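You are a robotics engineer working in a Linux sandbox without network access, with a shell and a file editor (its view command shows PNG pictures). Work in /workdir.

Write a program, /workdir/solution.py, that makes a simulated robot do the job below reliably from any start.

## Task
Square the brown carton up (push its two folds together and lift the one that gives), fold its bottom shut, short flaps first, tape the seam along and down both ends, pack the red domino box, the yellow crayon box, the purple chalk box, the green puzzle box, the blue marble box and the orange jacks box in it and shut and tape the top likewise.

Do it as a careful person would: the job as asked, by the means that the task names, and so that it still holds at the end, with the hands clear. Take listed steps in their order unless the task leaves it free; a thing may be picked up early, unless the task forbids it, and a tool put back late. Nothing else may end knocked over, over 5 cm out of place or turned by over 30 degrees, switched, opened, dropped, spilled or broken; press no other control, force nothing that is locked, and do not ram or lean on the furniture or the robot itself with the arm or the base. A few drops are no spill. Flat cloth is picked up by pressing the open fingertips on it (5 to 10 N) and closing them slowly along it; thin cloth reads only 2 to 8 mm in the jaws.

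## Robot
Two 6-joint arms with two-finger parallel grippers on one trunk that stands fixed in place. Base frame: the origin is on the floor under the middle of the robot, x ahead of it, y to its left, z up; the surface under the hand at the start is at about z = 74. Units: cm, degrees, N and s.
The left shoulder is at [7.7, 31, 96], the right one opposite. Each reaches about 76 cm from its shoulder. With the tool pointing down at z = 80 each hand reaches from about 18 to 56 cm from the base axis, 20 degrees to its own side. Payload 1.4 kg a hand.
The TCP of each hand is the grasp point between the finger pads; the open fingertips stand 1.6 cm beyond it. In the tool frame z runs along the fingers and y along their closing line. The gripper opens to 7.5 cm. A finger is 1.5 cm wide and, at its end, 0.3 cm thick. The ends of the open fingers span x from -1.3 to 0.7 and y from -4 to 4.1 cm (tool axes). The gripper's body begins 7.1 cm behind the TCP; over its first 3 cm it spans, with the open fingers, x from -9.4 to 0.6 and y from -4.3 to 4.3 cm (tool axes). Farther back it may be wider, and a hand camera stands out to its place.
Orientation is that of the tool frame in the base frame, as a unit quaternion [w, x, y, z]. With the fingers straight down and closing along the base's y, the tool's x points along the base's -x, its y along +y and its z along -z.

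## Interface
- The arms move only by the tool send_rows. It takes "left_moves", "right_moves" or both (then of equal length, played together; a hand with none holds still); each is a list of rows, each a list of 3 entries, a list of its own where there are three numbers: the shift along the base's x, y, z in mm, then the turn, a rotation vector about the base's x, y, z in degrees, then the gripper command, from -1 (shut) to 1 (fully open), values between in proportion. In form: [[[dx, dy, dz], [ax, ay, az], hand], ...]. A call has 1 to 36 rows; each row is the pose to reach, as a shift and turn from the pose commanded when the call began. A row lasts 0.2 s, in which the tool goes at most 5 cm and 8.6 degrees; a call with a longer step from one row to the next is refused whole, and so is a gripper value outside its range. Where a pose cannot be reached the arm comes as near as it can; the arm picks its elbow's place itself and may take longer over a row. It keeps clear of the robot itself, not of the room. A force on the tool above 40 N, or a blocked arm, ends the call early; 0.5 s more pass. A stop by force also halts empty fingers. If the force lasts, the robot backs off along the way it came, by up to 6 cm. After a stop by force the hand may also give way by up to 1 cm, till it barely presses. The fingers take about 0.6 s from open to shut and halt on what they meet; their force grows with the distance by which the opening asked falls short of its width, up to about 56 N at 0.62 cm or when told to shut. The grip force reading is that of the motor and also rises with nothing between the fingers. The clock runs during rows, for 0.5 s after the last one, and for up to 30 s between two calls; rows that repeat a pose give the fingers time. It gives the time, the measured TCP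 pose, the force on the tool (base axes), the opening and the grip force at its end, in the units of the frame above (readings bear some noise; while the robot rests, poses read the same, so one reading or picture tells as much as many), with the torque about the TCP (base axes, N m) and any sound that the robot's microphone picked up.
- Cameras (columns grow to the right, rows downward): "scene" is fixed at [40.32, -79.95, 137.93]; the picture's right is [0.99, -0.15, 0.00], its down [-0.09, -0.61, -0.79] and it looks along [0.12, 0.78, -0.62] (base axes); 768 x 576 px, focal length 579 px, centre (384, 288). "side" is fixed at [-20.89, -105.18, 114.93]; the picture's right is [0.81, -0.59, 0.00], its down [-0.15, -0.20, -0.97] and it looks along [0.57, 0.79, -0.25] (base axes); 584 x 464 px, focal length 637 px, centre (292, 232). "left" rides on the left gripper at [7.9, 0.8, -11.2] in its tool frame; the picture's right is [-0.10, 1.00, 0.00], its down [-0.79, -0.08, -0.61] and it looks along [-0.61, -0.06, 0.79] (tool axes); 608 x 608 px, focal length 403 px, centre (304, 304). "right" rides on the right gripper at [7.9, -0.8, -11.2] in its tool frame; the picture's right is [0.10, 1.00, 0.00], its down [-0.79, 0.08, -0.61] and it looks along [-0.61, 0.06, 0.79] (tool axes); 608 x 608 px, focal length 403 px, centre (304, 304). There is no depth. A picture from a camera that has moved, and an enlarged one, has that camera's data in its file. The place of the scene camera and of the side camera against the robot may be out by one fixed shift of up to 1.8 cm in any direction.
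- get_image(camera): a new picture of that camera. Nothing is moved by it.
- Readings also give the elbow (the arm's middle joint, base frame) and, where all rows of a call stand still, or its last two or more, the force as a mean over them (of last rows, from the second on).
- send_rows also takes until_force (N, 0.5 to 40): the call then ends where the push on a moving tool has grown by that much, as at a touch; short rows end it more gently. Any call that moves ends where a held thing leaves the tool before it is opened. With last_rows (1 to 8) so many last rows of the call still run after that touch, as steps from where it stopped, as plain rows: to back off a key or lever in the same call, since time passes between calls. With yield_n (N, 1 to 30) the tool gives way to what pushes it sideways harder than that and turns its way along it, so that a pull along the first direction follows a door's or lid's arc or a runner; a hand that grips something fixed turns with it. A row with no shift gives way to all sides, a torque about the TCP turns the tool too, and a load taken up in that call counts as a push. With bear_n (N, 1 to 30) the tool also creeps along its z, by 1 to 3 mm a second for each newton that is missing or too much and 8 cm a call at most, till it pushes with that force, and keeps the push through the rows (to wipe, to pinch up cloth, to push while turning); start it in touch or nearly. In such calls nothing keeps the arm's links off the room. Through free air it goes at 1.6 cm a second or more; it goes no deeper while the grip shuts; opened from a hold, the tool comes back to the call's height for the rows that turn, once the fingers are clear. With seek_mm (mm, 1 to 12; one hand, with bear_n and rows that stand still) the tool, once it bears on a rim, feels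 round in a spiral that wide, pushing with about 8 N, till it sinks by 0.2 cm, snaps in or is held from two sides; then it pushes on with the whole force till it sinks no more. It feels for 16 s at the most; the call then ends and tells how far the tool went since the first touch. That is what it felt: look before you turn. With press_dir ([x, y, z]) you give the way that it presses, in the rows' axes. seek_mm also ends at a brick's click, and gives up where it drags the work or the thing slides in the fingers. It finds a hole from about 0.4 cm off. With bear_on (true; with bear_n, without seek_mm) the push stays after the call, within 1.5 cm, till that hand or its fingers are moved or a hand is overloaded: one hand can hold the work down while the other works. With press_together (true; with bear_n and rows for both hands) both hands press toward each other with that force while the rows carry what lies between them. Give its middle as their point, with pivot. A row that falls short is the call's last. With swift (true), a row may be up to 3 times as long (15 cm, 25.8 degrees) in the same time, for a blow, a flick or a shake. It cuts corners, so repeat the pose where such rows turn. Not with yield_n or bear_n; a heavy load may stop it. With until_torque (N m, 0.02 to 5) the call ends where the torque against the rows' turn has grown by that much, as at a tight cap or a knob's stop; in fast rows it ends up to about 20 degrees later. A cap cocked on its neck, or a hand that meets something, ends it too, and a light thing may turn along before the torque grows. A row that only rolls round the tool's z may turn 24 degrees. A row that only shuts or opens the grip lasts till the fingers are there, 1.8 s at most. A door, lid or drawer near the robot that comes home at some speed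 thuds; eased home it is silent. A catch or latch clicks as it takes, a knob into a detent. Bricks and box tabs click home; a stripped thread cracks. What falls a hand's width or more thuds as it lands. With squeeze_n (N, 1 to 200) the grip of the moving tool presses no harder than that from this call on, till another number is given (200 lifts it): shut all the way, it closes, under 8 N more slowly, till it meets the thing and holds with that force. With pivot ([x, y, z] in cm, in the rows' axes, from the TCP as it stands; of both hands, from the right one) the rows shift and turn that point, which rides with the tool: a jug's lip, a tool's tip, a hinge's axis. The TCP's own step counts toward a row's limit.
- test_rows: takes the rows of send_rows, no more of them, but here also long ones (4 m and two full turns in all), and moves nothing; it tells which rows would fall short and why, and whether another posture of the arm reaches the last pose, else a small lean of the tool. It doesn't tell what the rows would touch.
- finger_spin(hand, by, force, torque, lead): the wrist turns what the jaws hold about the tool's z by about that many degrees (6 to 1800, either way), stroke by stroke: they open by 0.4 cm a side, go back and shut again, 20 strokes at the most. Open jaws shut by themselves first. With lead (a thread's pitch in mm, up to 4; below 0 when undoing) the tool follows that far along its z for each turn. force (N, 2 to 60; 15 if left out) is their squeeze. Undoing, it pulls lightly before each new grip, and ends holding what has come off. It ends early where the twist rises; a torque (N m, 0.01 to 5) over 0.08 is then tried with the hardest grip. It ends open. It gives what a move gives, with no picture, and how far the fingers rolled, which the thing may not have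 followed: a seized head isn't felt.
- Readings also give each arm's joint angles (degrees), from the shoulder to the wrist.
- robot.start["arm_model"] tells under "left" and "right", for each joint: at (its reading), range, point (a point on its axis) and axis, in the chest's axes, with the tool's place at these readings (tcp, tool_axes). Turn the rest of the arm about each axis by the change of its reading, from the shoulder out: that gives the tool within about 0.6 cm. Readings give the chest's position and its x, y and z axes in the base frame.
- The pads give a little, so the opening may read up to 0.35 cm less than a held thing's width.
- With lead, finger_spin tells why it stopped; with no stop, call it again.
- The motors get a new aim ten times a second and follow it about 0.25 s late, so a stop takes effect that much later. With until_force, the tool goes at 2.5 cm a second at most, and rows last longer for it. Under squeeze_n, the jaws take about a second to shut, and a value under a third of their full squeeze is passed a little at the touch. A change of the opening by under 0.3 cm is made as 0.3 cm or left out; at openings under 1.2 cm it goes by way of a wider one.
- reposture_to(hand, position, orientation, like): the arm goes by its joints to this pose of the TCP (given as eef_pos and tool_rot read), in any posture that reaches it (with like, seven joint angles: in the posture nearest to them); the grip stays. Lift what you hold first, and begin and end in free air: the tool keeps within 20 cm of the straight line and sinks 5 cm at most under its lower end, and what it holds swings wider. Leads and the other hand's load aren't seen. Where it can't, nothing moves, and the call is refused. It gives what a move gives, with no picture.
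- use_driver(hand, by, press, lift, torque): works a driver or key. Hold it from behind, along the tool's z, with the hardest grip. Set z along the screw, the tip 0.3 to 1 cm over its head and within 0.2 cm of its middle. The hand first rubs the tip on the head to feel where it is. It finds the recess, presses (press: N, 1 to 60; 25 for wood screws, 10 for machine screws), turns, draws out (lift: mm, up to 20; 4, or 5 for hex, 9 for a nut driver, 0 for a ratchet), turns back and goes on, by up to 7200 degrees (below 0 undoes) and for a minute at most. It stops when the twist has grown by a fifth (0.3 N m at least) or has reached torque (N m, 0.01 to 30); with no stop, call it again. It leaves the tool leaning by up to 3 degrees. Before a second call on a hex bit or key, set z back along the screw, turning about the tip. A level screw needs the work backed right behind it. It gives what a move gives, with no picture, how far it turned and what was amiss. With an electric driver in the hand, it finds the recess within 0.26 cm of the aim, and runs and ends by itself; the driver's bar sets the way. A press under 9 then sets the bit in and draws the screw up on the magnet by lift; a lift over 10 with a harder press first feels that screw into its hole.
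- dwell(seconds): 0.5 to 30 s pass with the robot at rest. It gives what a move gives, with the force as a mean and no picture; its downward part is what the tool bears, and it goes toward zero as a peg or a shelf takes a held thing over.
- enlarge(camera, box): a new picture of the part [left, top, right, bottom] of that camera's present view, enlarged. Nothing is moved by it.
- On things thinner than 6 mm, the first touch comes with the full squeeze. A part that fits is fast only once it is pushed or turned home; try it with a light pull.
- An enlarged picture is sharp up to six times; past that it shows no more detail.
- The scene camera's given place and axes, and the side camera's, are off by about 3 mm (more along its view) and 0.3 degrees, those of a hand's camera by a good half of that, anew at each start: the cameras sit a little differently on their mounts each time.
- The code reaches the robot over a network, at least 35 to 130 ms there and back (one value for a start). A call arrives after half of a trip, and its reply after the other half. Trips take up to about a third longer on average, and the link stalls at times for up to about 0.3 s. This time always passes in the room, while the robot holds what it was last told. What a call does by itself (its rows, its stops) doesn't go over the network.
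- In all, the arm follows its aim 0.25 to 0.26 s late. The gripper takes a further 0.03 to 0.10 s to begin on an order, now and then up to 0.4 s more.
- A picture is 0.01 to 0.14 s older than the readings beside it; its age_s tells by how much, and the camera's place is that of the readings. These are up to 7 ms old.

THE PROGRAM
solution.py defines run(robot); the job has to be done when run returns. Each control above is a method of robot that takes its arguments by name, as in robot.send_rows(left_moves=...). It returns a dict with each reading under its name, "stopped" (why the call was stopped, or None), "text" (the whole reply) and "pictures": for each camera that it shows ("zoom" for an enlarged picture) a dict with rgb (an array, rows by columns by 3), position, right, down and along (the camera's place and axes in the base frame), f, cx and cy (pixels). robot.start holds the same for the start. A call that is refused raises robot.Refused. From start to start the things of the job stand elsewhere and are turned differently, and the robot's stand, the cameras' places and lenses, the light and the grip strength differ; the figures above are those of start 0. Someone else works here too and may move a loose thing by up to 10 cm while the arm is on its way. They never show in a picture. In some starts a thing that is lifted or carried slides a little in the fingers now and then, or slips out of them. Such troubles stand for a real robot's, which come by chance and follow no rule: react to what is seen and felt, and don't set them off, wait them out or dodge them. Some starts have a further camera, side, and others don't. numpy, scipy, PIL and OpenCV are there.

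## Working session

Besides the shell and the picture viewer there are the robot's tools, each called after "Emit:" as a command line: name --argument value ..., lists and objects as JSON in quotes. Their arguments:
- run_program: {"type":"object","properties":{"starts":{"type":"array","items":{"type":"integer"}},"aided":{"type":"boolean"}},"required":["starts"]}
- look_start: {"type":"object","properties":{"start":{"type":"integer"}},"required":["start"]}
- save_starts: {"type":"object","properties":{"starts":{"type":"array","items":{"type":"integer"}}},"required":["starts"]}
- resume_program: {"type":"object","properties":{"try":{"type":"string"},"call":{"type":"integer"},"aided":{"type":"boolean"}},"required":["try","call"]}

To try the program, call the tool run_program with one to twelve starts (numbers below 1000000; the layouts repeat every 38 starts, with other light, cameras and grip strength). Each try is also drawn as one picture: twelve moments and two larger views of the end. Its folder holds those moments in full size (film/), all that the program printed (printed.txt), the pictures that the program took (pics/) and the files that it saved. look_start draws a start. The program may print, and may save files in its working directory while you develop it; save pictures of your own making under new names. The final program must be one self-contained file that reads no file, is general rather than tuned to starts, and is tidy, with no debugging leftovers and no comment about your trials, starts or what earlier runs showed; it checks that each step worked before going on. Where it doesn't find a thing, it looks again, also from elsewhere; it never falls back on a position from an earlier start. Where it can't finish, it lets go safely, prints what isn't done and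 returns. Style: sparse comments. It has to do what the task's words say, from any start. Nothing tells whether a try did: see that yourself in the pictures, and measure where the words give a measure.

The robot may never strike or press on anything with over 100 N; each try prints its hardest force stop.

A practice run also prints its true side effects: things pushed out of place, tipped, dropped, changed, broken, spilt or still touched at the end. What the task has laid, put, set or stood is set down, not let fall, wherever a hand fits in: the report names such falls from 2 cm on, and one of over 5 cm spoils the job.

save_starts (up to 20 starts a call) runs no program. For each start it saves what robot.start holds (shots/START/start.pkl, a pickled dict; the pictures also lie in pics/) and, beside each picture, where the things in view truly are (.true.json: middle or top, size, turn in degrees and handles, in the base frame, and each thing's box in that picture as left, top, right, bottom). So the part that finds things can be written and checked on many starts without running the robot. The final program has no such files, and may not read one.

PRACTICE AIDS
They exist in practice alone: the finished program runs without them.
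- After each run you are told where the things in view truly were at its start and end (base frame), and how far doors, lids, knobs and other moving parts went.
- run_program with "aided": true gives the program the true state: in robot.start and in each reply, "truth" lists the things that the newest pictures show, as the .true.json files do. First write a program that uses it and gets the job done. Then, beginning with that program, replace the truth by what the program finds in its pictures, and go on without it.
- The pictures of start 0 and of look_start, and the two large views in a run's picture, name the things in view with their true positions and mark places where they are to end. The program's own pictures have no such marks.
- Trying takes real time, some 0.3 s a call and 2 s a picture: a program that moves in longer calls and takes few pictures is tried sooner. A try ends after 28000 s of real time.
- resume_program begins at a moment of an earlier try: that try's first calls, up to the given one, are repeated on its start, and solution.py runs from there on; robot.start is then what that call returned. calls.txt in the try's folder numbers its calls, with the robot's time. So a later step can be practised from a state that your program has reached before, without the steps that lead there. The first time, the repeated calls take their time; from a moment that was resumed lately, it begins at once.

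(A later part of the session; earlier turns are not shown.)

```bash
cd /workdir; cat src2/c_things.py src2/f_look.py
```

```text
# ---------------------------------------------------------------- the things

LONG, WIDE, BOARD, FLAP, HINGE = 11.0, 7.5, 0.35, 7.62, 4.57


def panels(wall, bottom, top, frame):
    """The carton's boards. In the frame, at its middle, x runs along the long walls and y to its top."""
    lean, parts = WIDE * vec(cosd(wall), 0, sind(wall)), []
    folds = [-LONG * X - lean, LONG * X - lean, LONG * X + lean, -LONG * X + lean]
    for i in range(4):
        a, b = folds[i], folds[(i + 1) % 4]
        half, hinge = np.linalg.norm(b - a) / 2, HINGE - BOARD * (i % 2)
        T = frame @ pose((a + b) / 2, np.column_stack([unit(b - a), Y, np.cross(unit(b - a), Y)]))
        parts.append(block((-half, half), (-hinge, hinge), (-BOARD, 0), "card", T))
        for end, angle in ((-1, bottom[i]), (1, top[i])):
            if angle is not None:
                F = T @ pose((0, end * hinge, -BOARD / 2), rot(X, end * angle))
                parts.append(block((0.25 - half, half - 0.25), (0, end * FLAP), (-BOARD / 2, BOARD / 2), "card", F))
    return parts


OPEN, SHUT = (0, 0, 0, 0), (90, 90, 90, 90)


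@lru_cache(maxsize=None)
def carton(roll, wall=90, bottom=OPEN, top=OPEN):
    """The carton on the table, rolled about its length: 0 on a long wall, -90 bottom up, 90 upright."""
    frame = pose(R=rot(X, roll))
    low = min(part.corners[:, 2].min() for part in panels(wall, bottom, top, frame))
    shape = Shape(panels(wall, bottom, top, shifted(frame, -low * Z)), 1.0)
    shape.middle, shape.roll, shape.wall, shape.flaps, shape.limp = -low, roll, wall, (0, 0, 0), max(bottom) < 45
    return shape


TOYS = {"red": (10, 4.8, 3.4), "yellow": (9.2, 5.2, 2.2), "purple": (8.5, 4.5, 2.6),
        "green": (7.5, 5.5, 3.6), "blue": (7, 5, 3.6), "orange": (6.2, 4.4, 3.0)}


@lru_cache(maxsize=None)
def toy(colour, size):
    shape = Shape([block((-size[0] / 2, size[0] / 2), (-size[1] / 2, size[1] / 2), (0, size[2]), colour)], 0.6)
    shape.size = size
    return shape


def toy_sides(colour):
    """The toy lying flat, on its side and on its end."""
    a, b, c = TOYS[colour]
    return [toy(colour, size) for size in ((a, b, c), (a, c, b), (b, c, a))]


ROLLER, HANDLE = vec(10.9, -6.1, 3.2), vec(-8.6, -3.0, 2.3)


def gun_parts(T, tape="tape", roller="black"):
    return [disc((0, 0), 5.4, (0.8, 5.6), tape, T), disc(ROLLER, 1.2, (0.8, 5.6), roller, T),
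            disc((0, 0), 3.65, (5.5, 5.65), "red", T), block((-18.8, -5.8), (-4.1, -1.9), (1.7, 4.1), "red", T)]


def gun_plate(T):
    return [Prism([(-7.4, -4.2), (10.9, -6.5), (11.5, -5.9), (3.3, 1.3), (-7.4, 1.1)], 0, 0.4, "grey", T),
            disc((0, 0), 3.65, (0.7, 0.9), "red", T)]


@lru_cache(maxsize=None)
def tape_gun(roll=0, pitch=0):
    """The tape gun on the table, rolled about its handle; at 0 it lies on its plate."""
    frame = pose(R=rot(Y, -pitch) @ rot(X, roll))
    low = min(part.corners[:, 2].min() for part in gun_parts(frame)[:3]) if roll else 0
    frame = shifted(frame, -apply(frame, 3.2 * Z) * (1, 1, 0) - low * Z)
    shape = Shape(gun_parts(frame, "brown", "brown") + gun_plate(frame) if roll else gun_parts(frame), 0.7)
    shape.frame, shape.roll = frame, roll
    return shape


GUN, FALLEN_GUNS = tape_gun(), [tape_gun(-90, 22.4), tape_gun(-90, 31), tape_gun(90, 6), tape_gun(180, 4)]
SIGN = Shape([block((0, 0.4), (-21.1, 21.1), (0, 30.1), "white", pose(R=rot(Y, 30)))], 1.5)


# ---------------------------------------------------------------- finding things

# the colour that gives a thing away, its height and the size of its patch
MARKS = {"carton": ("card", 0.5, 20), "gun": ("tape", 4, 8), **{c: (c, 0.7 * s[2], 4) for c, s in TOYS.items()}}
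BENCH = np.array([(x, y, TABLE + 2) for x in (32, 44, 56) for y in range(-50, 40, 12)], float)


class Lookout:
    """Knows where the things are."""

    def __init__(self, robot):
        self.bot = Bot(robot)
        self.things, self.held, self.table_views, self.zones = self.bot.obstacles, {}, [], []
        self.table = self.gun_home = None

    def where(self, name):
        return self.things[name][1]

    def corners(self, name):
        shape, T = self.things[name]
        return apply(T, shape.corners)

    def glance(self, hand, target, away=34.0, side=None, steep=65):
        """A view of the target from the hand's camera, or None if the arm cannot get one."""
        bot, arm, choices = self.bot, self.bot.arm[hand], []
        home = unit((arm.base - target) * (1, 1, 0) if side is None else side)
        for rise, bearing, far in product((75, 60, 45, 33), (0, 17, -17, 35, -35), (1, 1.3)):
            side = rot(Z, bearing) @ home
            T = watching(target, target + far * away * (side * cosd(rise) + Z * sind(rise)), side)
            q, margin = arm.ik(T)
            if margin > 5 and bot.room(hand, q) > 4:
                choices.append((abs(rise - steep) + abs(bearing) / 3 + 50 * far, T))
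        if not choices:
            return None
        bot.travel(hand, min(choices, key=lambda c: c[0])[1])
        return bot.view(hand)

    def patches(self, view, name):
        """Where the view shows the thing's colour, other than on what is known."""
        others = [(s, T) for n, (s, T) in self.things.items() if n in ("gun", "sign") and n != name]
        return [p for p in spots(view, *MARKS[name], 4)
                if all(s.clearance(apply(inv(T), p + 2 * Z)) >= 1 for s, T in others)
                and (name == "carton" or self.table is None or self.table.inset([p]) > (-4 if name in TOYS else -12))]

    def scan(self, view, name, shapes):
        """The best sighting of the thing among the patches of its colour, or None."""
        reach, found = 2 + MARKS[name][2] / 3, []
        view.cover(TRUNK, 0.5)
        if name in TOYS and self.things["carton"][0].wall > 8:
            view.cover(self.corners("carton"), 0.5)
        for p, shape, yaw in product(self.patches(view, name), shapes, range(0, 180 if name in TOYS else 360, 90)):
            seen = locate([view], shape, placed(*p[:2], yaw), reach + 2 * (shape in FALLEN_GUNS), 45)
            if self.table is None and name == "carton":
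                # the camera's height is not yet known well
                seen = Sighting([view], shape, seen.T, move=floated, doubt=(3, 3, 30, 0.3))
                seen.T[2, 3] = TABLE
            if seen.sure and (name != "gun" or seen.shown > 0.65):
                found.append(seen)
        return max(found, key=lambda s: s.merit, default=None)

    def sweep(self, hands, near):
        """Views of the table: the scene camera's, then the hands', nearest first."""
        self.bot.stand_back(BENCH if near is None else near + 6 * np.vstack([np.eye(3), -np.eye(3)[:2]]))
        yield self.bot.view("scene", vec(46, 8, TABLE) if near is None else near, 32)
        yield self.bot.view("scene")
        targets = [(h, vec(x, y * self.bot.arm[h].side, TABLE))
                   for h, y, x in product(hands, (15, 55, 35, -5, 72), (42, 62))]
        if near is not None:
            targets = [(hands[0], near)] + sorted(targets, key=lambda t: np.linalg.norm(t[1] - near))
        for hand, target in targets:
            self.bot.stand_back(target[None], [OTHER[hand]])
            view = self.bot.idle([hand]) and self.glance(hand, target)
            if view:
                yield view

    def search(self, name, shapes, hands=HANDS):
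        near, tried = self.where(name)[:3, 3] if name in self.things else None, []
        self.bot.shut(*(h for h in self.bot.idle() if h not in self.held))
        for view in self.sweep(hands, near):
            seen = self.scan(view, name, shapes)
            for p in self.patches(view, name)[:2] if view.camera in HANDS else []:
                if not seen and all(np.linalg.norm(p - q) > 6 for q in tried):
                    tried.append(p)
                    closer = self.glance(view.camera, p + 4 * Z, 40)
                    seen = closer and self.scan(closer, name, shapes)
            if seen:
                self.things[name] = seen.shape, seen.T
                return
        raise Failure(f"the {name} is not to be found")

    def see_carton(self, shapes=None, guess=None, reach=1.5, turn=5.0, free=(), views=()):
        """Finds the carton near the guess, in the likeliest of these shapes. The free hands may go and look."""
        bot = self.bot
        shapes, guess = shapes or [self.things["carton"][0]], self.where("carton") if guess is None else guess
        middle = guess[:3, 3] + shapes[0].middle * Z
        bot.stand_back(apply(guess, shapes[0].corners[::3]), free)
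        views = [bot.view("scene", middle, 21 + reach), *views]

        def best(reach, turn):
            return max((locate(views, shape, guess, reach, turn) for shape in shapes), key=lambda s: s.merit)

        seen = best(reach, turn)
        if not seen.sure or seen.share < 0.8 or seen.doubt > 0.15:
            idle = [h for h in bot.idle() if all(v.camera != h for v in views)]
            views += filter(None, (self.glance(h, middle, 40) if h in free else bot.view(h) for h in idle))
            seen = best(reach, turn)
        if not seen.fair or seen.merit < 0.8:
            views[0] = bot.view("scene", middle, 36)
            near, far = best(reach, turn), best(14, 60)
            if far.fair and (not seen.fair or far.merit > near.merit + 0.1):
                seen = far
        expect(seen.fair, "the carton is not to be seen as it should be")
        self.things["carton"] = seen.shape, seen.T
        return views

    def calibrate(self):
        """Takes the flat carton as a target, to learn where the hands and the cameras truly are."""
        bot = self.bot

        def fit(view):
            view.cover(TRUNK, 0.5)
            spread = resect(view, FLAT, T, 2 if view.camera == "scene" else 6)
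            view.shrink()
            return view, spread

        for _ in range(3):
            self.search("carton", [FLAT])
            bot.stand_back(self.corners("carton")[::3])
            T = self.where("carton")
            fits = [fit(bot.view("scene", T[:3, 3], 26))]
            sign = locate([bot.view("scene")], SIGN, pose(T[:3, 3] + 24 * X), 26, 45)
            if sign.sure:
                self.things["sign"] = SIGN, sign.T
            for hand in HANDS:
                for U in viewpoints(bot, hand, T[:3, 3], 8):
                    bot.make_way(hand, U)
                    bot.travel(hand, U)
                    fits.append(fit(bot.view(hand)))
                bot.stand_back(self.corners("carton")[::3], [hand])
            fits.append(fit(bot.view("scene", T[:3, 3], 26)))
            views, fits = [v for v, _ in fits], [(v, cov) for v, cov in fits if cov is not None]
            expect(len(fits) > 3, "the cameras do not show the carton where it was found")
            T, misfit = adjust(bot, fits, T)
            good = [v.camera for (v, _), m in zip(fits, misfit) if m < 6]
            if good.count("scene") == 2 and min(good.count(h) for h in HANDS) >= 5:
                break
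        else:
            raise Failure("the cameras and the arms do not agree")
        for h, arm in bot.arm.items():
            arm.goal, arm.turning = bot.read(h), bot.joints(h)
        for view in views:
            view.T = bot.lens(view)
        self.things["carton"], self.table_views = (FLAT, T), views[::2]

    def survey(self):
        bot = self.bot
        bot.stand_back(BENCH)
        whole, close = bot.view("scene"), bot.view("scene", vec(48, 14, TABLE), 30)
        if "sign" in self.things:
            self.things["sign"] = SIGN, locate([whole], SIGN, self.where("sign"), 4, 4).T
        right = [v for v in (self.glance("right", vec(x, y, TABLE), 40) for x, y in ((58, -58), (38, -62))) if v]
        left = [v for v in (self.glance("left", vec(x, 20, TABLE), 40) for x in (54, 38)) if v]
        self.table = bot.table = Tabletop(self.table_views + [whole] + right + left)
        for name, views in [("gun", right + [whole])] + [(colour, [close, *left, whole]) for colour in TOYS]:
            shape = GUN if name == "gun" else toy(name, TOYS[name])
            sightings = filter(None, (self.scan(v, name, [shape]) for v in views))
            seen = max(sightings, key=lambda s: s.evidence, default=None)
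            if seen:
                self.things[name] = shape, seen.T
            else:
                self.search(name, [shape], HANDS[::-1] if name == "gun" else HANDS)
        self.gun_home = self.where("gun")
```

```bash
cd /workdir; cat src2/b_see.py; cat dev/V.py
```

```text
# ---------------------------------------------------------------- models and pictures

# hue and its half range in degrees, least and most saturation
COLOURS = {"card": (37, 10, 0.25, 0.57), "table": (201, 14, 0.12, 0.38), "red": (1, 11, 0.38, 1.1),
           "yellow": (51, 9, 0.54, 1.1), "purple": (264, 24, 0.3, 1.1), "green": (133, 28, 0.3, 1.1),
           "blue": (217, 12, 0.45, 1.1), "orange": (24, 8, 0.47, 1.1), "tape": (33, 8, 0.52, 1.1),
           "brown": (35, 10, 0.27, 1.1), "white": (0, 999, -1, 0.13), "grey": (0, 999, -1, 0.33)}
SHADED_CARD = (53, 16, 0.14, 0.4, 0.48)
CELLS = np.stack(np.meshgrid(np.arange(10, 95, 0.5), np.arange(-95, 75, 0.5), [TABLE], indexing="ij"), -1)[:, :, 0]


class Prism:
    """An upright convex prism in the frame T."""

    def __init__(self, outline, low, high, colour, T=np.eye(4)):
        flat, n = np.asarray(outline, float), len(outline)
        side = np.roll(flat, -1, 0) - flat
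        normals = np.vstack([np.column_stack([side[:, 1], -side[:, 0], np.zeros(n)]), -Z, Z])
        self.normals = normals / np.linalg.norm(normals, axis=1, keepdims=True) @ T[:3, :3].T
        self.corners = apply(T, np.vstack([np.column_stack([flat, np.full(n, z)]) for z in (low, high)]))
        self.limits = (self.corners @ self.normals.T).max(0)
        self.colour = colour
        self.edges = [e for i in range(n) for e in
                      ((i, (i + 1) % n, i, n), (n + i, n + (i + 1) % n, i, n + 1), (i, n + i, i, (i - 1) % n))]

    def outside(self, pts):
        return (pts @ self.normals.T - self.limits).max(-1)

    def hides(self, pts, eye):
        room, rate = self.limits - 0.02 - pts @ self.normals.T, (eye - pts) @ self.normals.T
        t = room / np.where(np.abs(rate) < 1e-9, 1e-9, rate)
        return np.where(rate < 0, t, 0).max(1, initial=0) < np.where(rate >= 0, t, 1).min(1, initial=1)


def block(xs, ys, zs, colour, T=np.eye(4)):
    (a, b), (c, d) = sorted(xs), sorted(ys)
    return Prism([(a, c), (b, c), (b, d), (a, d)], *sorted(zs), colour, T)


def disc(centre, radius, zs, colour, T):
    return Prism([(centre[0] + radius * cosd(a), centre[1] + radius * sind(a)) for a in range(0, 360, 15)],
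                 *zs, colour, T)


class Shape:
    """A thing made of prisms, with points strewn along its edges."""

    def __init__(self, parts, spacing):
        self.parts, rows, colours = parts, [], []
        for part in parts:
            for i, j, f, g in part.edges:
                a, b = part.corners[i], part.corners[j]
                n = int(np.linalg.norm(b - a) / spacing + 0.5)
                rows += [(a + (b - a) * (k + 0.5) / n, unit(b - a), part.normals[f], part.normals[g])
                         for k in range(n)]
                colours += [part.colour] * n
        rows = np.array(rows)
        p, n1, n2 = rows[:, 0], rows[:, 2], rows[:, 3]
        buried = [np.min([part.outside(p + 0.07 * d) for part in parts], 0) < 0 for d in (n1 - n2, n2 - n1)]
        keep = ~(buried[0] | buried[1])
        self.rows, self.colours = rows[keep], np.array(colours)[keep]
        self.corners = np.vstack([part.corners for part in parts])

    def hides(self, pts, eye):
        return np.any([part.hides(pts, eye) for part in self.parts], 0)

    def seen_from(self, eye):
        """The edge points in sight, the way across each edge, whether it is on the outline, and its colour."""
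        p, along, n1, n2 = self.rows.transpose(1, 0, 2)
        a, b = ((eye - p) * n1).sum(1) > 0, ((eye - p) * n2).sum(1) > 0
        across = np.cross(along, eye - p)
        across /= np.linalg.norm(across, axis=1, keepdims=True) + 1e-9
        across *= np.sign((across * (n1 + n2)).sum(1))[:, None]
        keep = np.where((n1 * n2).sum(1) > 0.9, a ^ b, a | b)
        keep[keep] = ~self.hides(p[keep], eye)
        p, along, across = p[keep], along[keep], across[keep]
        return p, along, across, ~self.hides(p + 0.12 * across, eye), self.colours[keep]

    def clearance(self, pts):
        return np.min([part.outside(pts) for part in self.parts], 0)


class View:
    """A picture, the pose of its camera, and which of its pixels show nothing of the robot."""

    def __init__(self, picture, T):
        self.T, self.f, self.centre = T, picture["f"], vec(picture["cx"], picture["cy"])
        self.rgb = cv2.GaussianBlur(np.asarray(picture["rgb"], np.float32) / 255, (0, 0), 0.7)
        self.free = np.ones(self.rgb.shape[:2], np.float32)

    def cast(self):
        """The gains that give the table its own colour."""
        pixels = self.project(CELLS[30:120:3, 70:250:3])
        rgb = self.sample(self.rgb, pixels)[self.sample(self.free, pixels) > 0.99] + 0.01
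        tint = np.log(rgb / rgb[:, 1:2])[(rgb[:, 2] > rgb[:, 0]) & (rgb[:, 1] > np.maximum(rgb[:, 0], 0.25))]
        if len(tint) < 100:
            return None
        middle = np.median(tint, 0)
        for radius in (0.15, 0.08, 0.05):
            off = np.linalg.norm(tint - middle, axis=1)
            middle = tint[off <= max(radius, np.percentile(off, 20))].mean(0)
        return np.exp(vec(-0.2, 0, 0.08) - middle)

    def develop(self, gains):
        self.rgb = np.clip(self.rgb * np.asarray(gains, np.float32), 0, 1)
        self.lab, self.hsv = (cv2.cvtColor(self.rgb, code) for code in (cv2.COLOR_RGB2Lab, cv2.COLOR_RGB2HSV))
        self.maps = {}

    def shrink(self):
        """Forgets all of the picture but where it shows the table."""
        self.maps = {"table": self.likeness("table")}
        self.rgb = self.lab = self.hsv = None

    def project(self, pts, T=None):
        d = apply(inv(self.T if T is None else T), pts)
        return self.centre + self.f * d[..., :2] / np.maximum(d[..., 2:], 0.5)

    def on_level(self, pixels, z):
        d = (np.asarray(pixels, float) - self.centre) / self.f
        d = np.concatenate([d, np.ones(d.shape[:-1] + (1,))], -1) @ self.T[:3, :3].T
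        return self.T[:3, 3] + d * (z - self.T[2, 3]) / np.minimum(d[..., 2:], -1e-3)

    def cover(self, pts, radius):
        """Marks what a convex body hides: the hull of balls about these points."""
        pts = pts[apply(inv(self.T), pts)[:, 2] > 1.0]
        if len(pts):
            ring = radius * np.array([(cosd(a), sind(a), 0) for a in range(0, 360, 45)]) @ self.T[:3, :3].T
            pixels = self.project(pts[:, None] + ring).reshape(-1, 2)
            cv2.fillConvexPoly(self.free, cv2.convexHull(np.clip(pixels, -2e4, 2e4).astype(np.int32)), 0)

    def likeness(self, colour):
        if colour not in self.maps:
            h, s, v = cv2.split(self.hsv)

            def within(hue, spread, low, high, brightest=2.0):
                return np.minimum.reduce([(spread - np.abs(wrap(h - hue))) / 5, (s - low) / 0.08, (high - s) / 0.08,
                                          (v - 0.08) / 0.06, (brightest - v) / 0.08])

            like = (0.22 - v) / 0.08 if colour == "black" else within(*COLOURS[colour])
            if colour == "card":
                like = np.maximum(like, within(*SHADED_CARD))
            self.maps[colour] = np.clip(like + 0.5, 0, 1).astype(np.float32)
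        return self.maps[colour]

    def sample(self, image, pixels):
        uv = np.clip(pixels - 0.5, -9, 9999).astype(np.float32).reshape(-1, pixels.shape[-2], 2)
        out = np.concatenate([cv2.remap(image, part, None, cv2.INTER_LINEAR)
                              for part in np.array_split(uv, len(uv) // 30000 + 1)])
        return out.reshape(pixels.shape[:-1] + image.shape[2:])

    def agreement(self, shape, T, shifts, blur):
        """For each shift of the shape: how well its edges, taken that coarsely, match, and what share shows."""
        p, _, across, outline, colours = shape.seen_from(apply(inv(T), self.T[:3, 3]))
        inner, outer = (self.project(apply(T, p + s * blur * across) + shifts[:, None]) for s in (-1, 1))
        free = self.sample(self.free, inner) * self.sample(self.free, outer)
        step = ((self.sample(self.lab, inner) - self.sample(self.lab, outer)) ** 2).sum(-1)
        score = 0.6 * (step / (step + 50) - 0.5)
        for colour in set(colours[outline]):
            k, like = outline & (colours == colour), self.likeness(colour)
            within = self.sample(like, inner[:, k])
            score[:, k] += within * (1 - self.sample(like, outer[:, k])) + 0.5 * within - 0.6
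        return (score * free).sum(1) / len(p), free.mean(1)

    def edges(self, shape, T, reach):
        """Pairs the shape's edge points with the picture's edges, up to reach (cm) away from them."""
        p, along, across, outline, colours = shape.seen_from(apply(inv(T), self.T[:3, 3]))
        at = self.project(apply(T, p))
        way = self.project(apply(T, p + 0.1 * along)) - at
        way /= np.linalg.norm(way, axis=1, keepdims=True) + 1e-9
        normal = way[:, ::-1] * (1, -1)
        normal *= np.sign(((self.project(apply(T, p + 0.1 * across)) - at) * normal).sum(1))[:, None]
        span = np.maximum(2.0, reach * self.f / np.linalg.norm(apply(T, p) - self.T[:3, 3], axis=1))[:, None]
        half = int(min(span.max(), 40)) + 2
        t = np.arange(-half, half + 1.0)
        line = at[:, None] + t[:, None] * normal[:, None]
        profile = sum(self.sample(self.lab, line + k * way[:, None]) for k in (-2, 0, 2)) / 3
        slope = np.linalg.norm(np.gradient(profile, axis=1), axis=2)
        peak = (slope > np.roll(slope, 1, 1)) & (slope >= np.roll(slope, -1, 1)) & (np.abs(t) <= span)
        merit = np.where(peak, slope / (slope + 3) * np.exp(-1.5 * (t / span) ** 2), 0)
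        for colour in set(colours[outline]):
            k = outline & (colours == colour)
            own = self.sample(self.likeness(colour), line[k]) * profile[k, :, 0]
            merit[k] *= np.where(np.roll(own, 2, 1) > np.roll(own, -2, 1) + 1, 1, 0.25)
        i, k = np.arange(len(p)), np.clip(merit.argmax(1), 1, 2 * half - 1)
        a, b, c = slope[i, k - 1], slope[i, k], slope[i, k + 1]
        found = at + (t[k] + np.clip((a - c) / (2 * (a - 2 * b + c) - 1e-9), -0.5, 0.5))[:, None] * normal
        clear = (self.sample(self.free, at) > 0.99) & (self.sample(self.free, found) > 0.99)
        good = clear & (merit[i, k] > 0) & (b > 1.0)
        return p[good], found[good], normal[good], int(clear.sum())


def robust_fit(residuals, x, scale, prior=None):
    """Gauss-Newton steps that give little heed to far outliers."""
    for _ in range(4):
        r = residuals(x)
        J = np.column_stack([(residuals(x + d) - r) / 1e-3 for d in 1e-3 * np.eye(len(x))])
        w = 1 / (1 + (r / scale) ** 2) ** 2
        H, g = J.T @ (J * w[:, None]) + 1e-3 * np.eye(len(x)), J.T @ (w * r)
        if prior is not None:
            H, g = H + np.diag(prior ** -2.0), g + x * prior ** -2.0
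        x = x - np.linalg.solve(H, g)
    return x, H


def slid(T, x):
    """The pose after a slide over the table: along x, along y, and a turn about its own origin."""
    return pose(T[:3, 3] + (x[0], x[1], 0), rot(Z, x[2]) @ T[:3, :3])


def floated(T, x):
    return shifted(slid(T, x), x[3] * Z)


class Sighting:
    """A pose of a shape, with the number of its edge points in sight, the share that fits and its doubt in cm."""

    def __init__(self, views, shape, T, reaches=(0.8, 0.5, 0.3, 0.2), move=slid, doubt=(3.0, 3.0, 30.0)):
        x = np.zeros(len(doubt))
        for reach in reaches:
            pairs = [(v, *v.edges(shape, move(T, x), reach)) for v in views]
            scales = [np.linalg.norm(v.T[:3, 3] - T[:3, 3]) / v.f for v in views]

            def misses(x):
                U = move(T, x)
                return np.concatenate([((v.project(apply(U, p)) - at) * n).sum(1) * scale
                                       for (v, p, at, n, _), scale in zip(pairs, scales)])

            x, H = robust_fit(misses, x, reach / 2, np.array(doubt) * 8)
        self.shape, self.T, self.count = shape, move(T, x), sum(pair[4] for pair in pairs)
        self.share = (np.abs(misses(x)) < 0.2).sum() / max(self.count, 1)
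        self.doubt = 0.4 * np.sqrt(np.diag(np.linalg.inv(H[:3, :3]))[:2].sum())
        scores = np.array([v.agreement(shape, self.T, np.zeros((1, 3)), 0.35) for v in views])[..., 0]
        self.score, self.shown = scores[:, 0].sum() / max(scores[:, 1].sum(), 0.3), scores[:, 1].max()
        self.merit, self.evidence = self.score + self.share, self.count * (self.share + self.score / 2 - 0.3)
        found = sum(len(v.edges(shape, self.T, 0.35)[0]) for v in views) / max(self.count, 1)
        self.fair = self.count >= 40 and self.doubt < 0.3 and found + self.score > 0.5
        self.sure = self.fair and self.share > 0.55 and self.score > 0.25


def locate(views, shape, guess, reach, turn):
    """Looks for the shape on the table, up to reach (cm) and turn (degrees) from the guess."""
    radius = np.linalg.norm(shape.corners[:, :2], axis=1).max()
    step, poses = float(np.clip(reach / 3, 0.5, min(2.0, radius / 4))), [guess]
    while True:
        pace = np.degrees(1.3 * step / radius)
        grid = step * np.arange(-int(reach / step + 0.5), int(reach / step + 0.5) + 1)
        shifts = np.array([(x, y, 0) for x in grid for y in grid])
        ranked = []
        for T in poses:
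            for yaw in pace * np.arange(-int(turn / pace + 0.5), int(turn / pace + 0.5) + 1):
                U = slid(T, (0, 0, yaw))
                score = sum(v.agreement(shape, U, shifts, 0.8 * step)[0] for v in views)
                ranked.append((score.max(), shifted(U, shifts[score.argmax()])))
        ranked.sort(key=lambda r: -r[0])
        poses = []
        for score, T in ranked:
            apart = all(gap(T, U)[0] > 1.5 * step or gap(T, U)[1] > 2.5 * pace for U in poses)
            if apart and len(poses) < 3 and score >= ranked[0][0] - 0.3 * abs(ranked[0][0]):
                poses.append(T)
        if step <= 0.7:
            return max((Sighting(views, shape, T) for T in poses), key=lambda s: s.merit)
        step, reach, turn = step / 2, step, pace


def from_above(view, colour, height=0.0):
    """For each cell of a level over the table: whether the view shows it, and how much it is of the colour."""
    pixels = view.project(CELLS + height * Z)
    free = view.sample(view.free, pixels)
    return free, free * view.sample(view.likeness(colour), pixels)


def spots(view, colour, height, size, count):
    """Where patches of a colour, about that many cm across, lie at a height over the table."""
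    heat = ndimage.gaussian_filter(from_above(view, colour, height)[1], 0.7 * size)
    peaks = np.argwhere((heat == ndimage.maximum_filter(heat, int(2 * size))) & (heat > 0.15))
    return [CELLS[i, j] for i, j in sorted(peaks, key=lambda p: -heat[p[0], p[1]])[:count]]


class Tabletop:
    """The table's top: the rectangle along whose rim the views show the table's colour end."""

    def __init__(self, views):
        seen, blue = np.sum([from_above(v, "table") for v in views], 0)
        vote, best = (2 * blue - seen) / np.maximum(seen, 1), (0, None)
        around = np.stack(np.meshgrid(*[np.arange(-73, 73.1, 0.5)] * 2, [0], indexing="ij"), -1)[:, :, 0]
        for yaw in range(-90, 90):
            off = (np.abs(around @ rot(Z, yaw))[..., :2] - TABLE_SIZE / 2).max(-1)
            score = fftconvolve(vote, -off * np.exp(-off ** 2 / 2), "same")
            middle = CELLS[np.unravel_index(score.argmax(), score.shape)]
            best = max(best, (score.max(), pose(middle, rot(Z, yaw))), key=lambda b: b[0])
        expect(best[0] > 300, "the table is not to be seen")
        self.outline = block(*np.outer(TABLE_SIZE, (-0.5, 0.5)), (-1e3, 1e3), "table", best[1])

    def inset(self, pts):
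        """How far inside the table's edge the outermost of the points lies."""
        return -self.outline.outside(np.asarray(pts, float)).max()
import glob, pickle, json, os, sys, time
for _f in sorted(glob.glob('/workdir/src2/*.py')): exec(open(_f).read())
np.set_printoptions(precision=2, suppress=True, linewidth=200)
def save(name,im): cv2.imwrite('/workdir/pics/'+name+'.png',np.ascontiguousarray(im[...,::-1]))
def truths(s):
    T={}
    for f in glob.glob(f'/workdir/shots/{s}/pics/*.true.json'):
        d=json.load(open(f)); d=d if isinstance(d,list) else d.get('things',d)
        for t in d: T.setdefault(t['name'],t)
    return T
def flat_true(T):
    ref={'left wall':(-3.5,0),'back wall':(15,0),'right wall':(18.5,0),'front bottom flap':(0,-8.4),'front top flap':(0,8.4),'back bottom flap':(15,-8.4),'back top flap':(15,8.4),'left bottom flap':(-3.5,-8),'left top flap':(-3.5,8),'right bottom flap':(18.5,-8),'right top flap':(18.5,8)}
    A=np.array([v for k,v in ref.items() if 'brown carton '+k in T]); B=np.array([T['brown carton '+k]['centre'][:2] for k in ref if 'brown carton '+k in T])
    a,b=A-A.mean(0),B-B.mean(0); yaw=atand((a[:,0]*b[:,1]-a[:,1]*b[:,0]).sum(),(a*b).sum()); R=rot(Z,yaw)
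    return pose((*(B.mean(0)-R[:2,:2]@A.mean(0)),74),R)@pose((7.5,0,0))
class Fake:
    def __init__(self,start): self.start=start
def startbot(s): return Bot(Fake(pickle.load(open(f'/workdir/shots/{s}/start.pkl','rb'))))
def load(f):
    d=pickle.load(open(f[:-4]+'.pkl','rb')); p=d['pic']; p['rgb']=cv2.imread(f)[...,::-1].copy(); d['T']={t['name']:t for t in d.get('truth') or []}
    return p,d
def loadview(b,f):
    p,d=load(f); b.last=d['last']; v=b.view(f[:-4].split('_')[-1],picture=p); v.truth=d['T']; return v
def draw(v,items,k=1.0,mask=True,crop=None):
    im=cv2.resize((v.rgb*255*(.55+.45*v.free[...,None] if mask else 1)).astype('u1'),None,fx=k,fy=k,interpolation=cv2.INTER_CUBIC); allp=[]
    for sh,T in items:
        p,al,ac,out,_=sh.seen_from(apply(inv(T),v.T[:3,3])); allp.append(v.project(apply(T,p))*k)
        for a,b,o in zip(v.project(apply(T,p-.15*al))*k-.5,v.project(apply(T,p+.15*al))*k-.5,out):
            if np.abs(a).max()<5000 and np.abs(b).max()<5000: cv2.line(im,tuple((a*8).round().astype(int).tolist()),tuple((b*8).round().astype(int).tolist()),(255,0,255) if o else (0,255,0),1,cv2.LINE_AA,3)
    if crop:
        P=np.vstack(allp); lo=np.maximum(P.min(0)-crop,0).astype(int); hi=np.maximum((P.max(0)+crop).astype(int),lo+5); im=im[lo[1]:hi[1],lo[0]:hi[0]]
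    return im
def tile(ims,cols,w=None):
    if w: ims=[cv2.resize(i,None,fx=w/max(i.shape[:2]),fy=w/max(i.shape[:2]),interpolation=cv2.INTER_AREA) for i in ims if i.size]
    H=max(i.shape[0] for i in ims); W=max(i.shape[1] for i in ims); ims=[np.pad(i,((0,H-i.shape[0]),(0,W-i.shape[1]),(0,0))) for i in ims]; ims+=[ims[0]*0]*(-len(ims)%cols)
    return np.vstack([np.hstack(ims[i:i+cols]) for i in range(0,len(ims),cols)])
def calibrated(s):
    b=startbot(s); a,b.scene_error,b.G=pickle.load(open(f'/tmp/cal{s}.pkl','rb'))
    for h in a: b.arm[h].offset,b.arm[h].shift,b.arm[h].mount=a[h]
    return b
def jsonview(b,f,h,w=7.5):
    p=json.load(open(f[:-4]+'.json')); p['rgb']=cv2.imread(f)[...,::-1].copy()
    if h in HANDS:
        st=b.robot.start; b.last=st; M=inv(b.reported(h))@camera_pose(st['pictures'][h]); T=camera_pose(p)@inv(M); x,y,z,ww=Rotation.from_matrix(T[:3,:3]).as_quat()
        b.last={**st,h+'_eef_pos':T[:3,3],h+'_tool_rot':[ww,x,y,z],h+'_gripper_width':w}
    return b.view(h,picture=p)
def fitted(s):
    b=startbot(s); v=b.view('scene',picture=b.last['pictures']['scene']); v.T=pickle.load(open('/tmp/scenefits.pkl','rb'))[s]; return b,v
class _U(pickle.Unpickler):
    def persistent_load(self, k): return None if k=='robot' else globals().get(k) or globals()['Lookout']
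def kept(f):
    d=_U(open(f[:-4]+'.pk','rb')).load(); rgb=cv2.imread(f)[...,::-1].copy(); v=View(dict(rgb=rgb,f=d['f'],cx=d['c'][0],cy=d['c'][1]),d['T'])
    v.free=np.unpackbits(d['free'])[:rgb[...,0].size].reshape(rgb.shape[:2]).astype('f4'); v.develop(np.ones(3) if d['gains'] is None else d['gains']); v.things,v.truth,v.camera=d['things'],d['truth'],d['camera']; return v
def ck(name): return _U(open('/workdir/runs/'+name+'.ck','rb')).load()[2]
```

```bash
cd /workdir; sed -n 205,240p runs/130_start64/trace.txt | cut -c1-150; cat exp/dev2.py | head -150
```

```text
308 put:1396>release:1372 r [ 45.8 -63.7  75.2] e[-0.1  0.  -0.2] r0 w2.19 p[-0. -0. -1.]
309 put:1396>release:1373 r [ 45.8 -63.7  75.2] e[-0.1  0.  -0.2] r0 w2.19
310 release:1374>jaws:864 r [ 45.9 -63.6  75.3] e[ 0.1  0.1 -0. ] r0 w5.48
311 move_gun:1708>put:1397 r [ 44.1 -64.1  81.8] e[-0.4  0.5 -1.1] r2 w5.48
315 glance:1133>travel:933 l [ 37.4   4.1 105.3] e[-0.   0.  -0.1] r1 w3.48
318 glance:1133>travel:933 r [ 32.8 -16.  101.8] e[ 0.1 -0.3  0.2] r0 w5.48
321 push_short_flaps:2238>jaws:864 l [ 37.4   4.2 105.3] e[ 0.   0.1 -0.1] r1 w5.0 r [ 32.7 -16.  101.8] e[ 0.1 -0.3  0.2] r0 w4.97
322 approach:1533>travel:933 l [49.5  9.1 96.3] e[0.2 0.1 0.2] r1 w5.0
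323 approach:1533>travel:933 r [ 51.1 -21.   96. ] e[-0.  -0.  -0.1] r1 w4.97
329 push_short_flaps:2240>settle:838 l [49.  9. 96.] e[-0.2  0.1 -0.2] r1 w5.0
330 push_short_flaps:2240>settle:838 l [49.6  8.9 96.7] e[ 0.4 -0.   0.6] r1 w5.0
331 push_short_flaps:2240>settle:838 l [49.1  9.  95.7] e[-0.1  0.  -0.4] r0 w5.0
332 fold_short_flaps:2220>push_short_flaps:2241 l [49.4  5.5 96.2] e[-0.   0.   0.1] r0 w5.0 r [ 51.  -17.4  96.1] e[ 0.1  0.2 -0. ] r1 w4.97
333 fold_short_flaps:2220>push_short_flaps:2244 l [49.6  4.5 96.3] e[0.  0.2 0.2] r1 w5.0 p[ 0. -2. -0.] r [ 50.9 -16.4  95.2] e[ 0.1 -0.1 -0.9] r1 w4
334 fold_short_flaps:2220>push_short_flaps:2244 l [50.   3.1 96. ] e[0.3 0.4 0.3] r1 w5.0 p[ 0. -2. -1.] r [ 50.9 -15.3  94.9] e[ 0.2 -0.6 -0.8] r1 w4
335 fold_short_flaps:2220>push_short_flaps:2244 l [50.   2.1 95.4] e[0.3 0.8 0.6] r1 w5.0 p[ 0. -2. -2.] r [ 50.7 -14.9  93.7] e[ 0.1 -1.6 -1.1] r3 w4
336 fold_short_flaps:2220>push_short_flaps:2244 l [50.   1.4 94.6] e[0.2 1.2 1. ] r1 w5.0 p[ 0. -2. -4.] r [ 50.9 -15.   92.3] e[ 0.3 -2.8 -1.4] r6 w4
338 fold_short_flaps:2220>push_short_flaps:2244 l [50.2  1.  93.9] e[0.3 1.5 1.7] r2 w5.0 p[ 0. -1. -6.] r [ 51.1 -15.   90.8] e[ 0.6 -3.5 -1.4] r6 w4
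340 fold_short_flaps:2220>push_short_flaps:2244 l [50.3  0.8 93.3] e[0.4 1.7 2.7] r3 w4.97 p[-0.  0. -8.] r [ 51.1 -15.   90.6] e[ 0.6 -3.8  0. ] r6 w
342 fold_short_flaps:2220>push_short_flaps:2244 l [50.9  1.5 91. ] e[1.1 2.3 2. ] r4 w4.97 p[-0.  2. -8.] r [ 51.1 -15.1  90.6] e[ 0.6 -3.8  1.6] r6 w
344 fold_short_flaps:2220>push_short_flaps:2244 l [48.5  2.7 84.3] e[-1.4  3.1 -3.5] r9 w5.0 p[-0.  4. -7.] r [ 51.2 -15.3  90.5] e[ 0.6 -3.6  2.7] r5
345 fold_short_flaps:2220>push_short_flaps:2250 l [49.9  0.6 92.6] e[ 0.1  0.4 -1. ] r1 w5.0 r [ 50.5 -12.8  93.8] e[-0.1 -0.6  0.2] r2 w4.97
346 fold_short_flaps:2220>push_short_flaps:2251 l [49.6  2.5 98.6] e[-0.1  0.3 -0.5] r1 w5.0 r [ 50.9 -14.3  99.2] e[ 0.2 -0.   0.1] r1 w4.97
353 fold_far_flap:2295>jaws:864 l [49.6  2.5 98.7] e[-0.   0.3 -0.4] r1 w5.99 r [ 51.1 -14.2  99.3] e[ 0.4 -0.   0.2] r1 w5.97
355 fold_far_flap:2297>turn_in:2274 l [ 54.9   3.8 100.9] e[0.2 0.2 0.1] r0 w5.99 r [ 59.2  -6.9 100.3] e[-0.   0.2 -0.5] r1 w5.97
357 turn_in:2275>settle:838 l [ 54.8   3.7 100.4] e[ 0.1  0.1 -0.4] r0 w5.99 r [ 59.6  -7.1 100.6] e[ 0.4  0.1 -0.2] r0 w5.97
359 turn_in:2275>settle:838 l [ 54.9   3.7 100.5] e[ 0.1  0.1 -0.3] r0 w5.99 r [59.3 -7.1 99.8] e[ 0.1 -0.  -1. ] r1 w5.97
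361 turn_in:2275>settle:838 l [ 55.    3.7 101.3] e[0.2 0.1 0.5] r1 w5.99 r [ 59.1  -7.2 100.6] e[-0.2 -0.  -0.2] r0 w5.97
363 fold_far_flap:2297>turn_in:2276 l [55.   3.7 95. ] e[ 0.1 -0.  -0.5] r0 w5.99 r [59.  -7.2 96.8] e[-0.4 -0.1  1.3] r1 w5.97
365 fold_far_flap:2297>turn_in:2278 l [55.1  3.6 91.2] e[ 0.  -0.1 -0. ] r0 w5.99 p[-0. -0. -2.] r [59.7 -6.8 92.4] e[0.1 0.2 1.1] r2 w5.99 p[-0. -0. 
367 fold_far_flap:2297>turn_in:2278 l [55.3  3.6 91.3] e[ 0.2 -0.1  0.1] r1 w5.0 p[-0. -0. -1.] r [59.7 -6.8 91.9] e[0.1 0.1 0.7] r1 w5.02 p[-0. -0. -
369 fold_far_flap:2297>turn_in:2278 l [55.4  3.6 91.5] e[ 0.3 -0.1  0.3] r1 w3.51 p[-0. -0. -2.] r [59.7 -6.9 92. ] e[0.2 0.1 0.8] r2 w3.56 p[-0. -0. 
373 turn_in:2278>send:761 l [55.2  3.4 91.4] e[ 0.1 -0.3  0.2] r1 w3.51 p[-0. -0. -3.] r [59.5 -7.1 92.1] e[-0.1 -0.2  0.9] r1 w1.32 p[-0. -0. -9.]
373 fold_far_flap:2297>turn_in:2278 l [55.2  3.4 91.4] e[ 0.1 -0.3  0.2] r1 w3.51 p[-0. -0. -3.] r [59.5 -7.1 92.1] e[-0.1 -0.2  0.9] r1 w1.32 p[-0. -
375 turn_in:2282>jaws:864 l [55.   3.3 91.3] e[-0.1 -0.4  0. ] r1 w3.51 p[-0. -0. -3.] r [59.3 -7.2 92. ] e[-0.3 -0.3  0.8] r1 w0.32 p[-0. -0. -9.]
377 fold_far_flap:2297>turn_in:2285 l [55.3  3.4 91.5] e[ 0.3 -0.3  0.3] r1 w3.54 p[-0. -0. -3.] r [59.3 -7.2 92. ] e[-0.1 -0.2  0.8] r1 w0.32 p[-0. -

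# ---- development helpers
import json, pickle, time, os, traceback
np.set_printoptions(precision=2, suppress=True, linewidth=200)
_LOG = open('log.txt', 'a'); _TR = open('trace.txt', 'a'); _JL = open('joints.pk', 'ab'); DRY = False; _J = [None]; _N = [0]; _T = {}; _T0 = time.time()
def log(*a):
    print(*a, file=_LOG, flush=True)
def origin(skip=()):
    skip=(*skip,'creep')
    fs = [f for f in traceback.extract_stack() if f.filename.endswith('solution.py') and not f.name.startswith(('_', '<', 'origin')) and f.name not in skip]
    return '>'.join(f'{f.name}:{f.lineno}' for f in fs[-2:])
class Counter:
    def __init__(self, robot, n=0):
        self._r, self.n, self.start, self.Refused = robot, n, robot.start, robot.Refused
    def __getattr__(self, name):
        f = getattr(self._r, name)
        def g(**k):
            self.n += 1; r = f(**k)
            if not DRY and name in ('send_rows', 'dwell') and _J[0]:
                b = _J[0].bot; old, b.last = b.last, r
                pickle.dump((self.n, name, k, {h: (a.nominal.ik(a.sent)[0], b.joints(h), a.way.copy(), a.trim.copy(), a.push.copy(), a.weight, r[h+"_contact_force"], r["stopped"]) for h, a in b.arm.items()}), _JL); _JL.flush(); b.last = old
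            if r.get('truth') and r.get('pictures'): _T.update({t['name']: dict(t, n=self.n) for t in r['truth']})
            return r
        return g
class _P(pickle.Pickler):
    def persistent_id(self, o):
        if isinstance(o, type) and globals().get(o.__name__) is o and o.__module__ == Bot.__module__: return o.__name__
        if isinstance(o, Counter): return 'robot'
class _U(pickle.Unpickler):
    def persistent_load(self, k): return self.robot if k == 'robot' else globals()[k]
def checkpoint(j, name):
    if DRY: log('#', name); return
    with open(name + '.ck', 'wb') as f: _P(f).dump((j.bot.robot.n, _N[0], j))
    log(f'CHECKPOINT {name} call {j.bot.robot.n} t {j.bot.last["clock"]} real {time.time()-_T0:.0f}')
def begin(robot, ck=None):
    rob = Counter(robot)
    if ck is None: _J[0] = Job(rob)
    else:
        u = _U(open('/workdir/runs/' + ck + '.ck', 'rb')); u.robot = rob; rob.n, _N[0], _J[0] = u.load()
        for a in _J[0].bot.arm.values(): a.__dict__.setdefault('lag', np.array([-STICTION, STICTION]))
    return _J[0]
def fresh(): return {k: t for k, t in _T.items() if t['n'] >= _J[0].bot.robot.n - 3}
def flaps(T): return {''.join(w[0] for w in k.split()[2:]): t['now'] for k, t in T.items() if k.startswith('brown carton') and 'now' in t}
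def cshort(T=None):
    T = fresh() if T is None else T; f = flaps(T); c = T.get('brown carton'); w = f.get('lw', f.get('rw', 180 - f['bw'] if 'bw' in f else None))
    return (f"{c['centre']} yaw {c['yaw']} tilt {c['tilt']}" if c else '-') + f' wall {w} ' + ' '.join(f'{k}={v:.0f}' for k, v in sorted(f.items()) if k.endswith('f') and abs(v) > 2)
def keep(v, tag):
    _N[0] += 1; name = f's{_N[0]:03d}_{tag}_{v.camera}'; cv2.imwrite(name + '.png', v.raw[..., ::-1]); j = _J[0]
    with open(name + '.pk', 'wb') as f: _P(f).dump(dict(T=v.T, f=v.f, c=v.centre, free=np.packbits(v.free > .5), gains=j.bot.gains.get(v.camera), things={k: t for k, t in j.things.items()}, truth=fresh(), camera=v.camera))
_view = Bot.view
def _viewed(self, camera, around=None, radius=0.0, picture=None):
    picture = picture or self.picture(camera, around, radius); v = _view(self, camera, picture=picture); v.raw = picture['rgb']
    if not DRY: keep(v, origin(('view', 'glance', 'sweep', 'snap')).split('>')[-1].split(':')[0])
    return v
Bot.view = _viewed
def snap(tag='', cam='side', around=None, r=24):
    j = _J[0]; b = j.bot
    if DRY: return
    if cam == 'side' and not hasattr(b, 'side'):
        try: b.side = b.robot.get_image(camera='side')['pictures']['side']
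        except Exception: b.side = None
    if cam == 'side' and b.side is None: cam = 'scene'
    around = j.where('carton')[:3, 3] + 11 * Z if around is None else np.asarray(around, float)
    if cam == 'side':
        old, b.scene = b.scene, b.side; whole = View(b.side, camera_pose(b.side)); b.scene = old
        H, W = whole.free.shape; s = whole.f * r / np.linalg.norm(around - whole.T[:3, 3]); uv = whole.project(around)
        p = b.robot.enlarge(camera='side', box=[int(c) for c in (max(0, uv[0] - s * 4 / 3), max(0, uv[1] - s), min(W, uv[0] + s * 4 / 3), min(H, uv[1] + s))])['pictures']['zoom']
    else: p = b.picture(cam, around, r)
    _N[0] += 1; cv2.imwrite(f's{_N[0]:03d}_{tag}_snap.png', p['rgb'][..., ::-1]); log('  TRUE', tag, cshort())
def brief(tag, hands=HANDS):
    b = _J[0].bot; log(f"  {tag} " + ' | '.join(f"{h[0]} {b.tip(h).round(1)} e{b.miss(h).round(1)} w{b.width(h)}" for h in hands))
def show(T): return f'({T[0,3]:.1f},{T[1,3]:.1f},{yaw_of(T):.0f})'
_send = Bot.send
def _sent(self, rows, opening=None, **o):
    why = _send(self, rows, opening, **o)
    if not DRY:
        print(self.robot.n, origin(('play', 'move', 'press')), *[f"{h[0]} {self.tip(h).round(1)} e{self.miss(h).round(1)} r{gap(self.read(h), self.goal(h))[1]:.0f} w{self.width(h)}" + (f" p{self.arm[h].push.round(0)}" if np.any(self.arm[h].push) else '') for h in HANDS if h in rows or np.any(self.arm[h].push)], *[l for l in self.last['text'].splitlines() if l.startswith('heard')], file=_TR, flush=True)
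    if why: log('  !! STOP', origin(('play', 'move', 'press', 'settle', 'travel')), why[:130])
    return why
Bot.send = _sent
_play = Bot.play
def _played(self, poses, push=None, **o):
    for h, path in poses.items():
        ms = [self.arm[h].ik(T) for T in path]; i = int(np.argmin([m[1] for m in ms]))
        if ms[i][1] < -1: log('  !! REACH', origin(('play', 'move', 'press', 'settle')), h, path[i][:3, 3], ms[i][0].round(0), round(ms[i][1], 1))
    return _play(self, poses, push, **o)
Bot.play = _played
_see = Lookout.see_carton
def _seen(self, shapes=None, guess=None, *a, **k):
    g = self.where('carton') if guess is None else guess; views = _see(self, shapes, guess, *a, **k); sh, T = self.things['carton']
    if not DRY:
        s = Sighting(views, sh, T, (.2,)); log(f'  see {origin(("see_carton",))} {show(g)}->{show(T)} r{sh.roll} w{sh.wall} n{s.count} sh{s.share:.2f} sc{s.score:.2f} v{len(views)} |', cshort())
    return views
Lookout.see_carton = _seen
_adjust = adjust
def adjust(bot, fits, T):
    U, m = _adjust(bot, fits, T); log('  cal', ''.join(v.camera[0] for v, _ in fits), m.round(0).astype(int), show(U), bot.arm['left'].offset.round(1), bot.arm['right'].offset.round(1)); return U, m
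def true_of(name):
    return next((t for k, t in _T.items() if k.startswith(name if name != 'gun' else 'red tape gun') and (name == 'gun' or k.endswith('box'))), None)
def report(j):
    out = []
    for k, (s, T) in j.things.items():
        t = true_of(k) if k in TOYS or k == 'gun' else None
        if t and k == 'gun': T = T @ pose((-4.0, -.8, 0))
        out.append(f'{k}{show(T)}' + (f'e{(T[:2,3]-t["centre"][:2]).round(1)}{wrap(yaw_of(T)-t["yaw"],180):.0f}' if t else ''))
    log('  ', ' '.join(out))
_Failure_init = Failure.__init__
def _failing(self, *a):
    _Failure_init(self, *a); log('  !! FAIL', origin(('expect', 'play', 'move', 'press', 'settle')), str(a[0])[:100] if a else '')
Failure.__init__ = _failing
_run = run
def run(robot):
    try: main(robot)
    except Exception as e:
        log('ABORT', repr(e)[:200], [(f.name, f.lineno) for f in traceback.extract_tb(e.__traceback__)][1:])
        if not DRY and 'carton' in _J[0].things: snap('abort', r=30)
def watch(fn, every=1, split=0, r=24):
    """after each move made by the function fn: log the truth and keep a picture"""
    old = Bot.move; k = [0]
    def move(self, *a, **o):
        hands = [h for h in HANDS if h in o]; line = sys._getframe(1).f_lineno
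        if sys._getframe(1).f_code.co_name != fn: return old(self, *a, **o)
        parts = [o]
        if split and all(isinstance(o[h], list) for h in hands): parts = [{**o, **{h: o[h][i] for h in hands}} for i in range(len(o[hands[0]]))]
        elif split and not any(isinstance(o[h], list) for h in hands) and any(np.any(self.arm[h].push) for h in hands):
            n = max(1, int(max(gap(self.goal(h), o[h])[0] for h in hands) / split)); parts = [{**o, **{h: blend(self.goal(h), o[h], (i + 1) / n) for h in hands}} for i in range(n)]
        for p in parts:
            old(self, *a, **p)
            if not DRY and any(np.any(self.arm[h].push) for h in HANDS):
                k[0] += 1
                if k[0] % every == 0: snap(f'{fn}{line}', r=r); brief('    ')
    Bot.move = move
import sys
def watch2(fn, r=26, parts=3):
    """after each move made by fn (lists of waypoints in a few parts): log the truth and keep a picture"""
    old = Bot.move
    def move(self, *a, **o):
        if sys._getframe(1).f_code.co_name != fn or DRY: return old(self, *a, **o)
        hands = [h for h in HANDS if h in o]; n = max(len(o[h]) if isinstance(o[h], list) else 1 for h in hands)
        for ix in np.array_split(np.arange(n), min(parts, n)):
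            old(self, *a, **{**o, **{h: [o[h][i] for i in ix] for h in hands if isinstance(o[h], list)}})
            snap(f'{fn}{sys._getframe(1).f_lineno}', r=r); brief('    ', hands)
    Bot.move = move

_tape_seen = Gunner.tape_seen
def _tseen(self, B, view):
    r = [6, 22] if DRY else _tape_seen(self, B, view); log('  tape', np.round(r, 1), 'rips', self.bot.heard.count('rip'), 'snap' in self.bot.heard); return r
Gunner.tape_seen = _tseen
_held = Gunner.see_gun_held
def _hseen(self):
```

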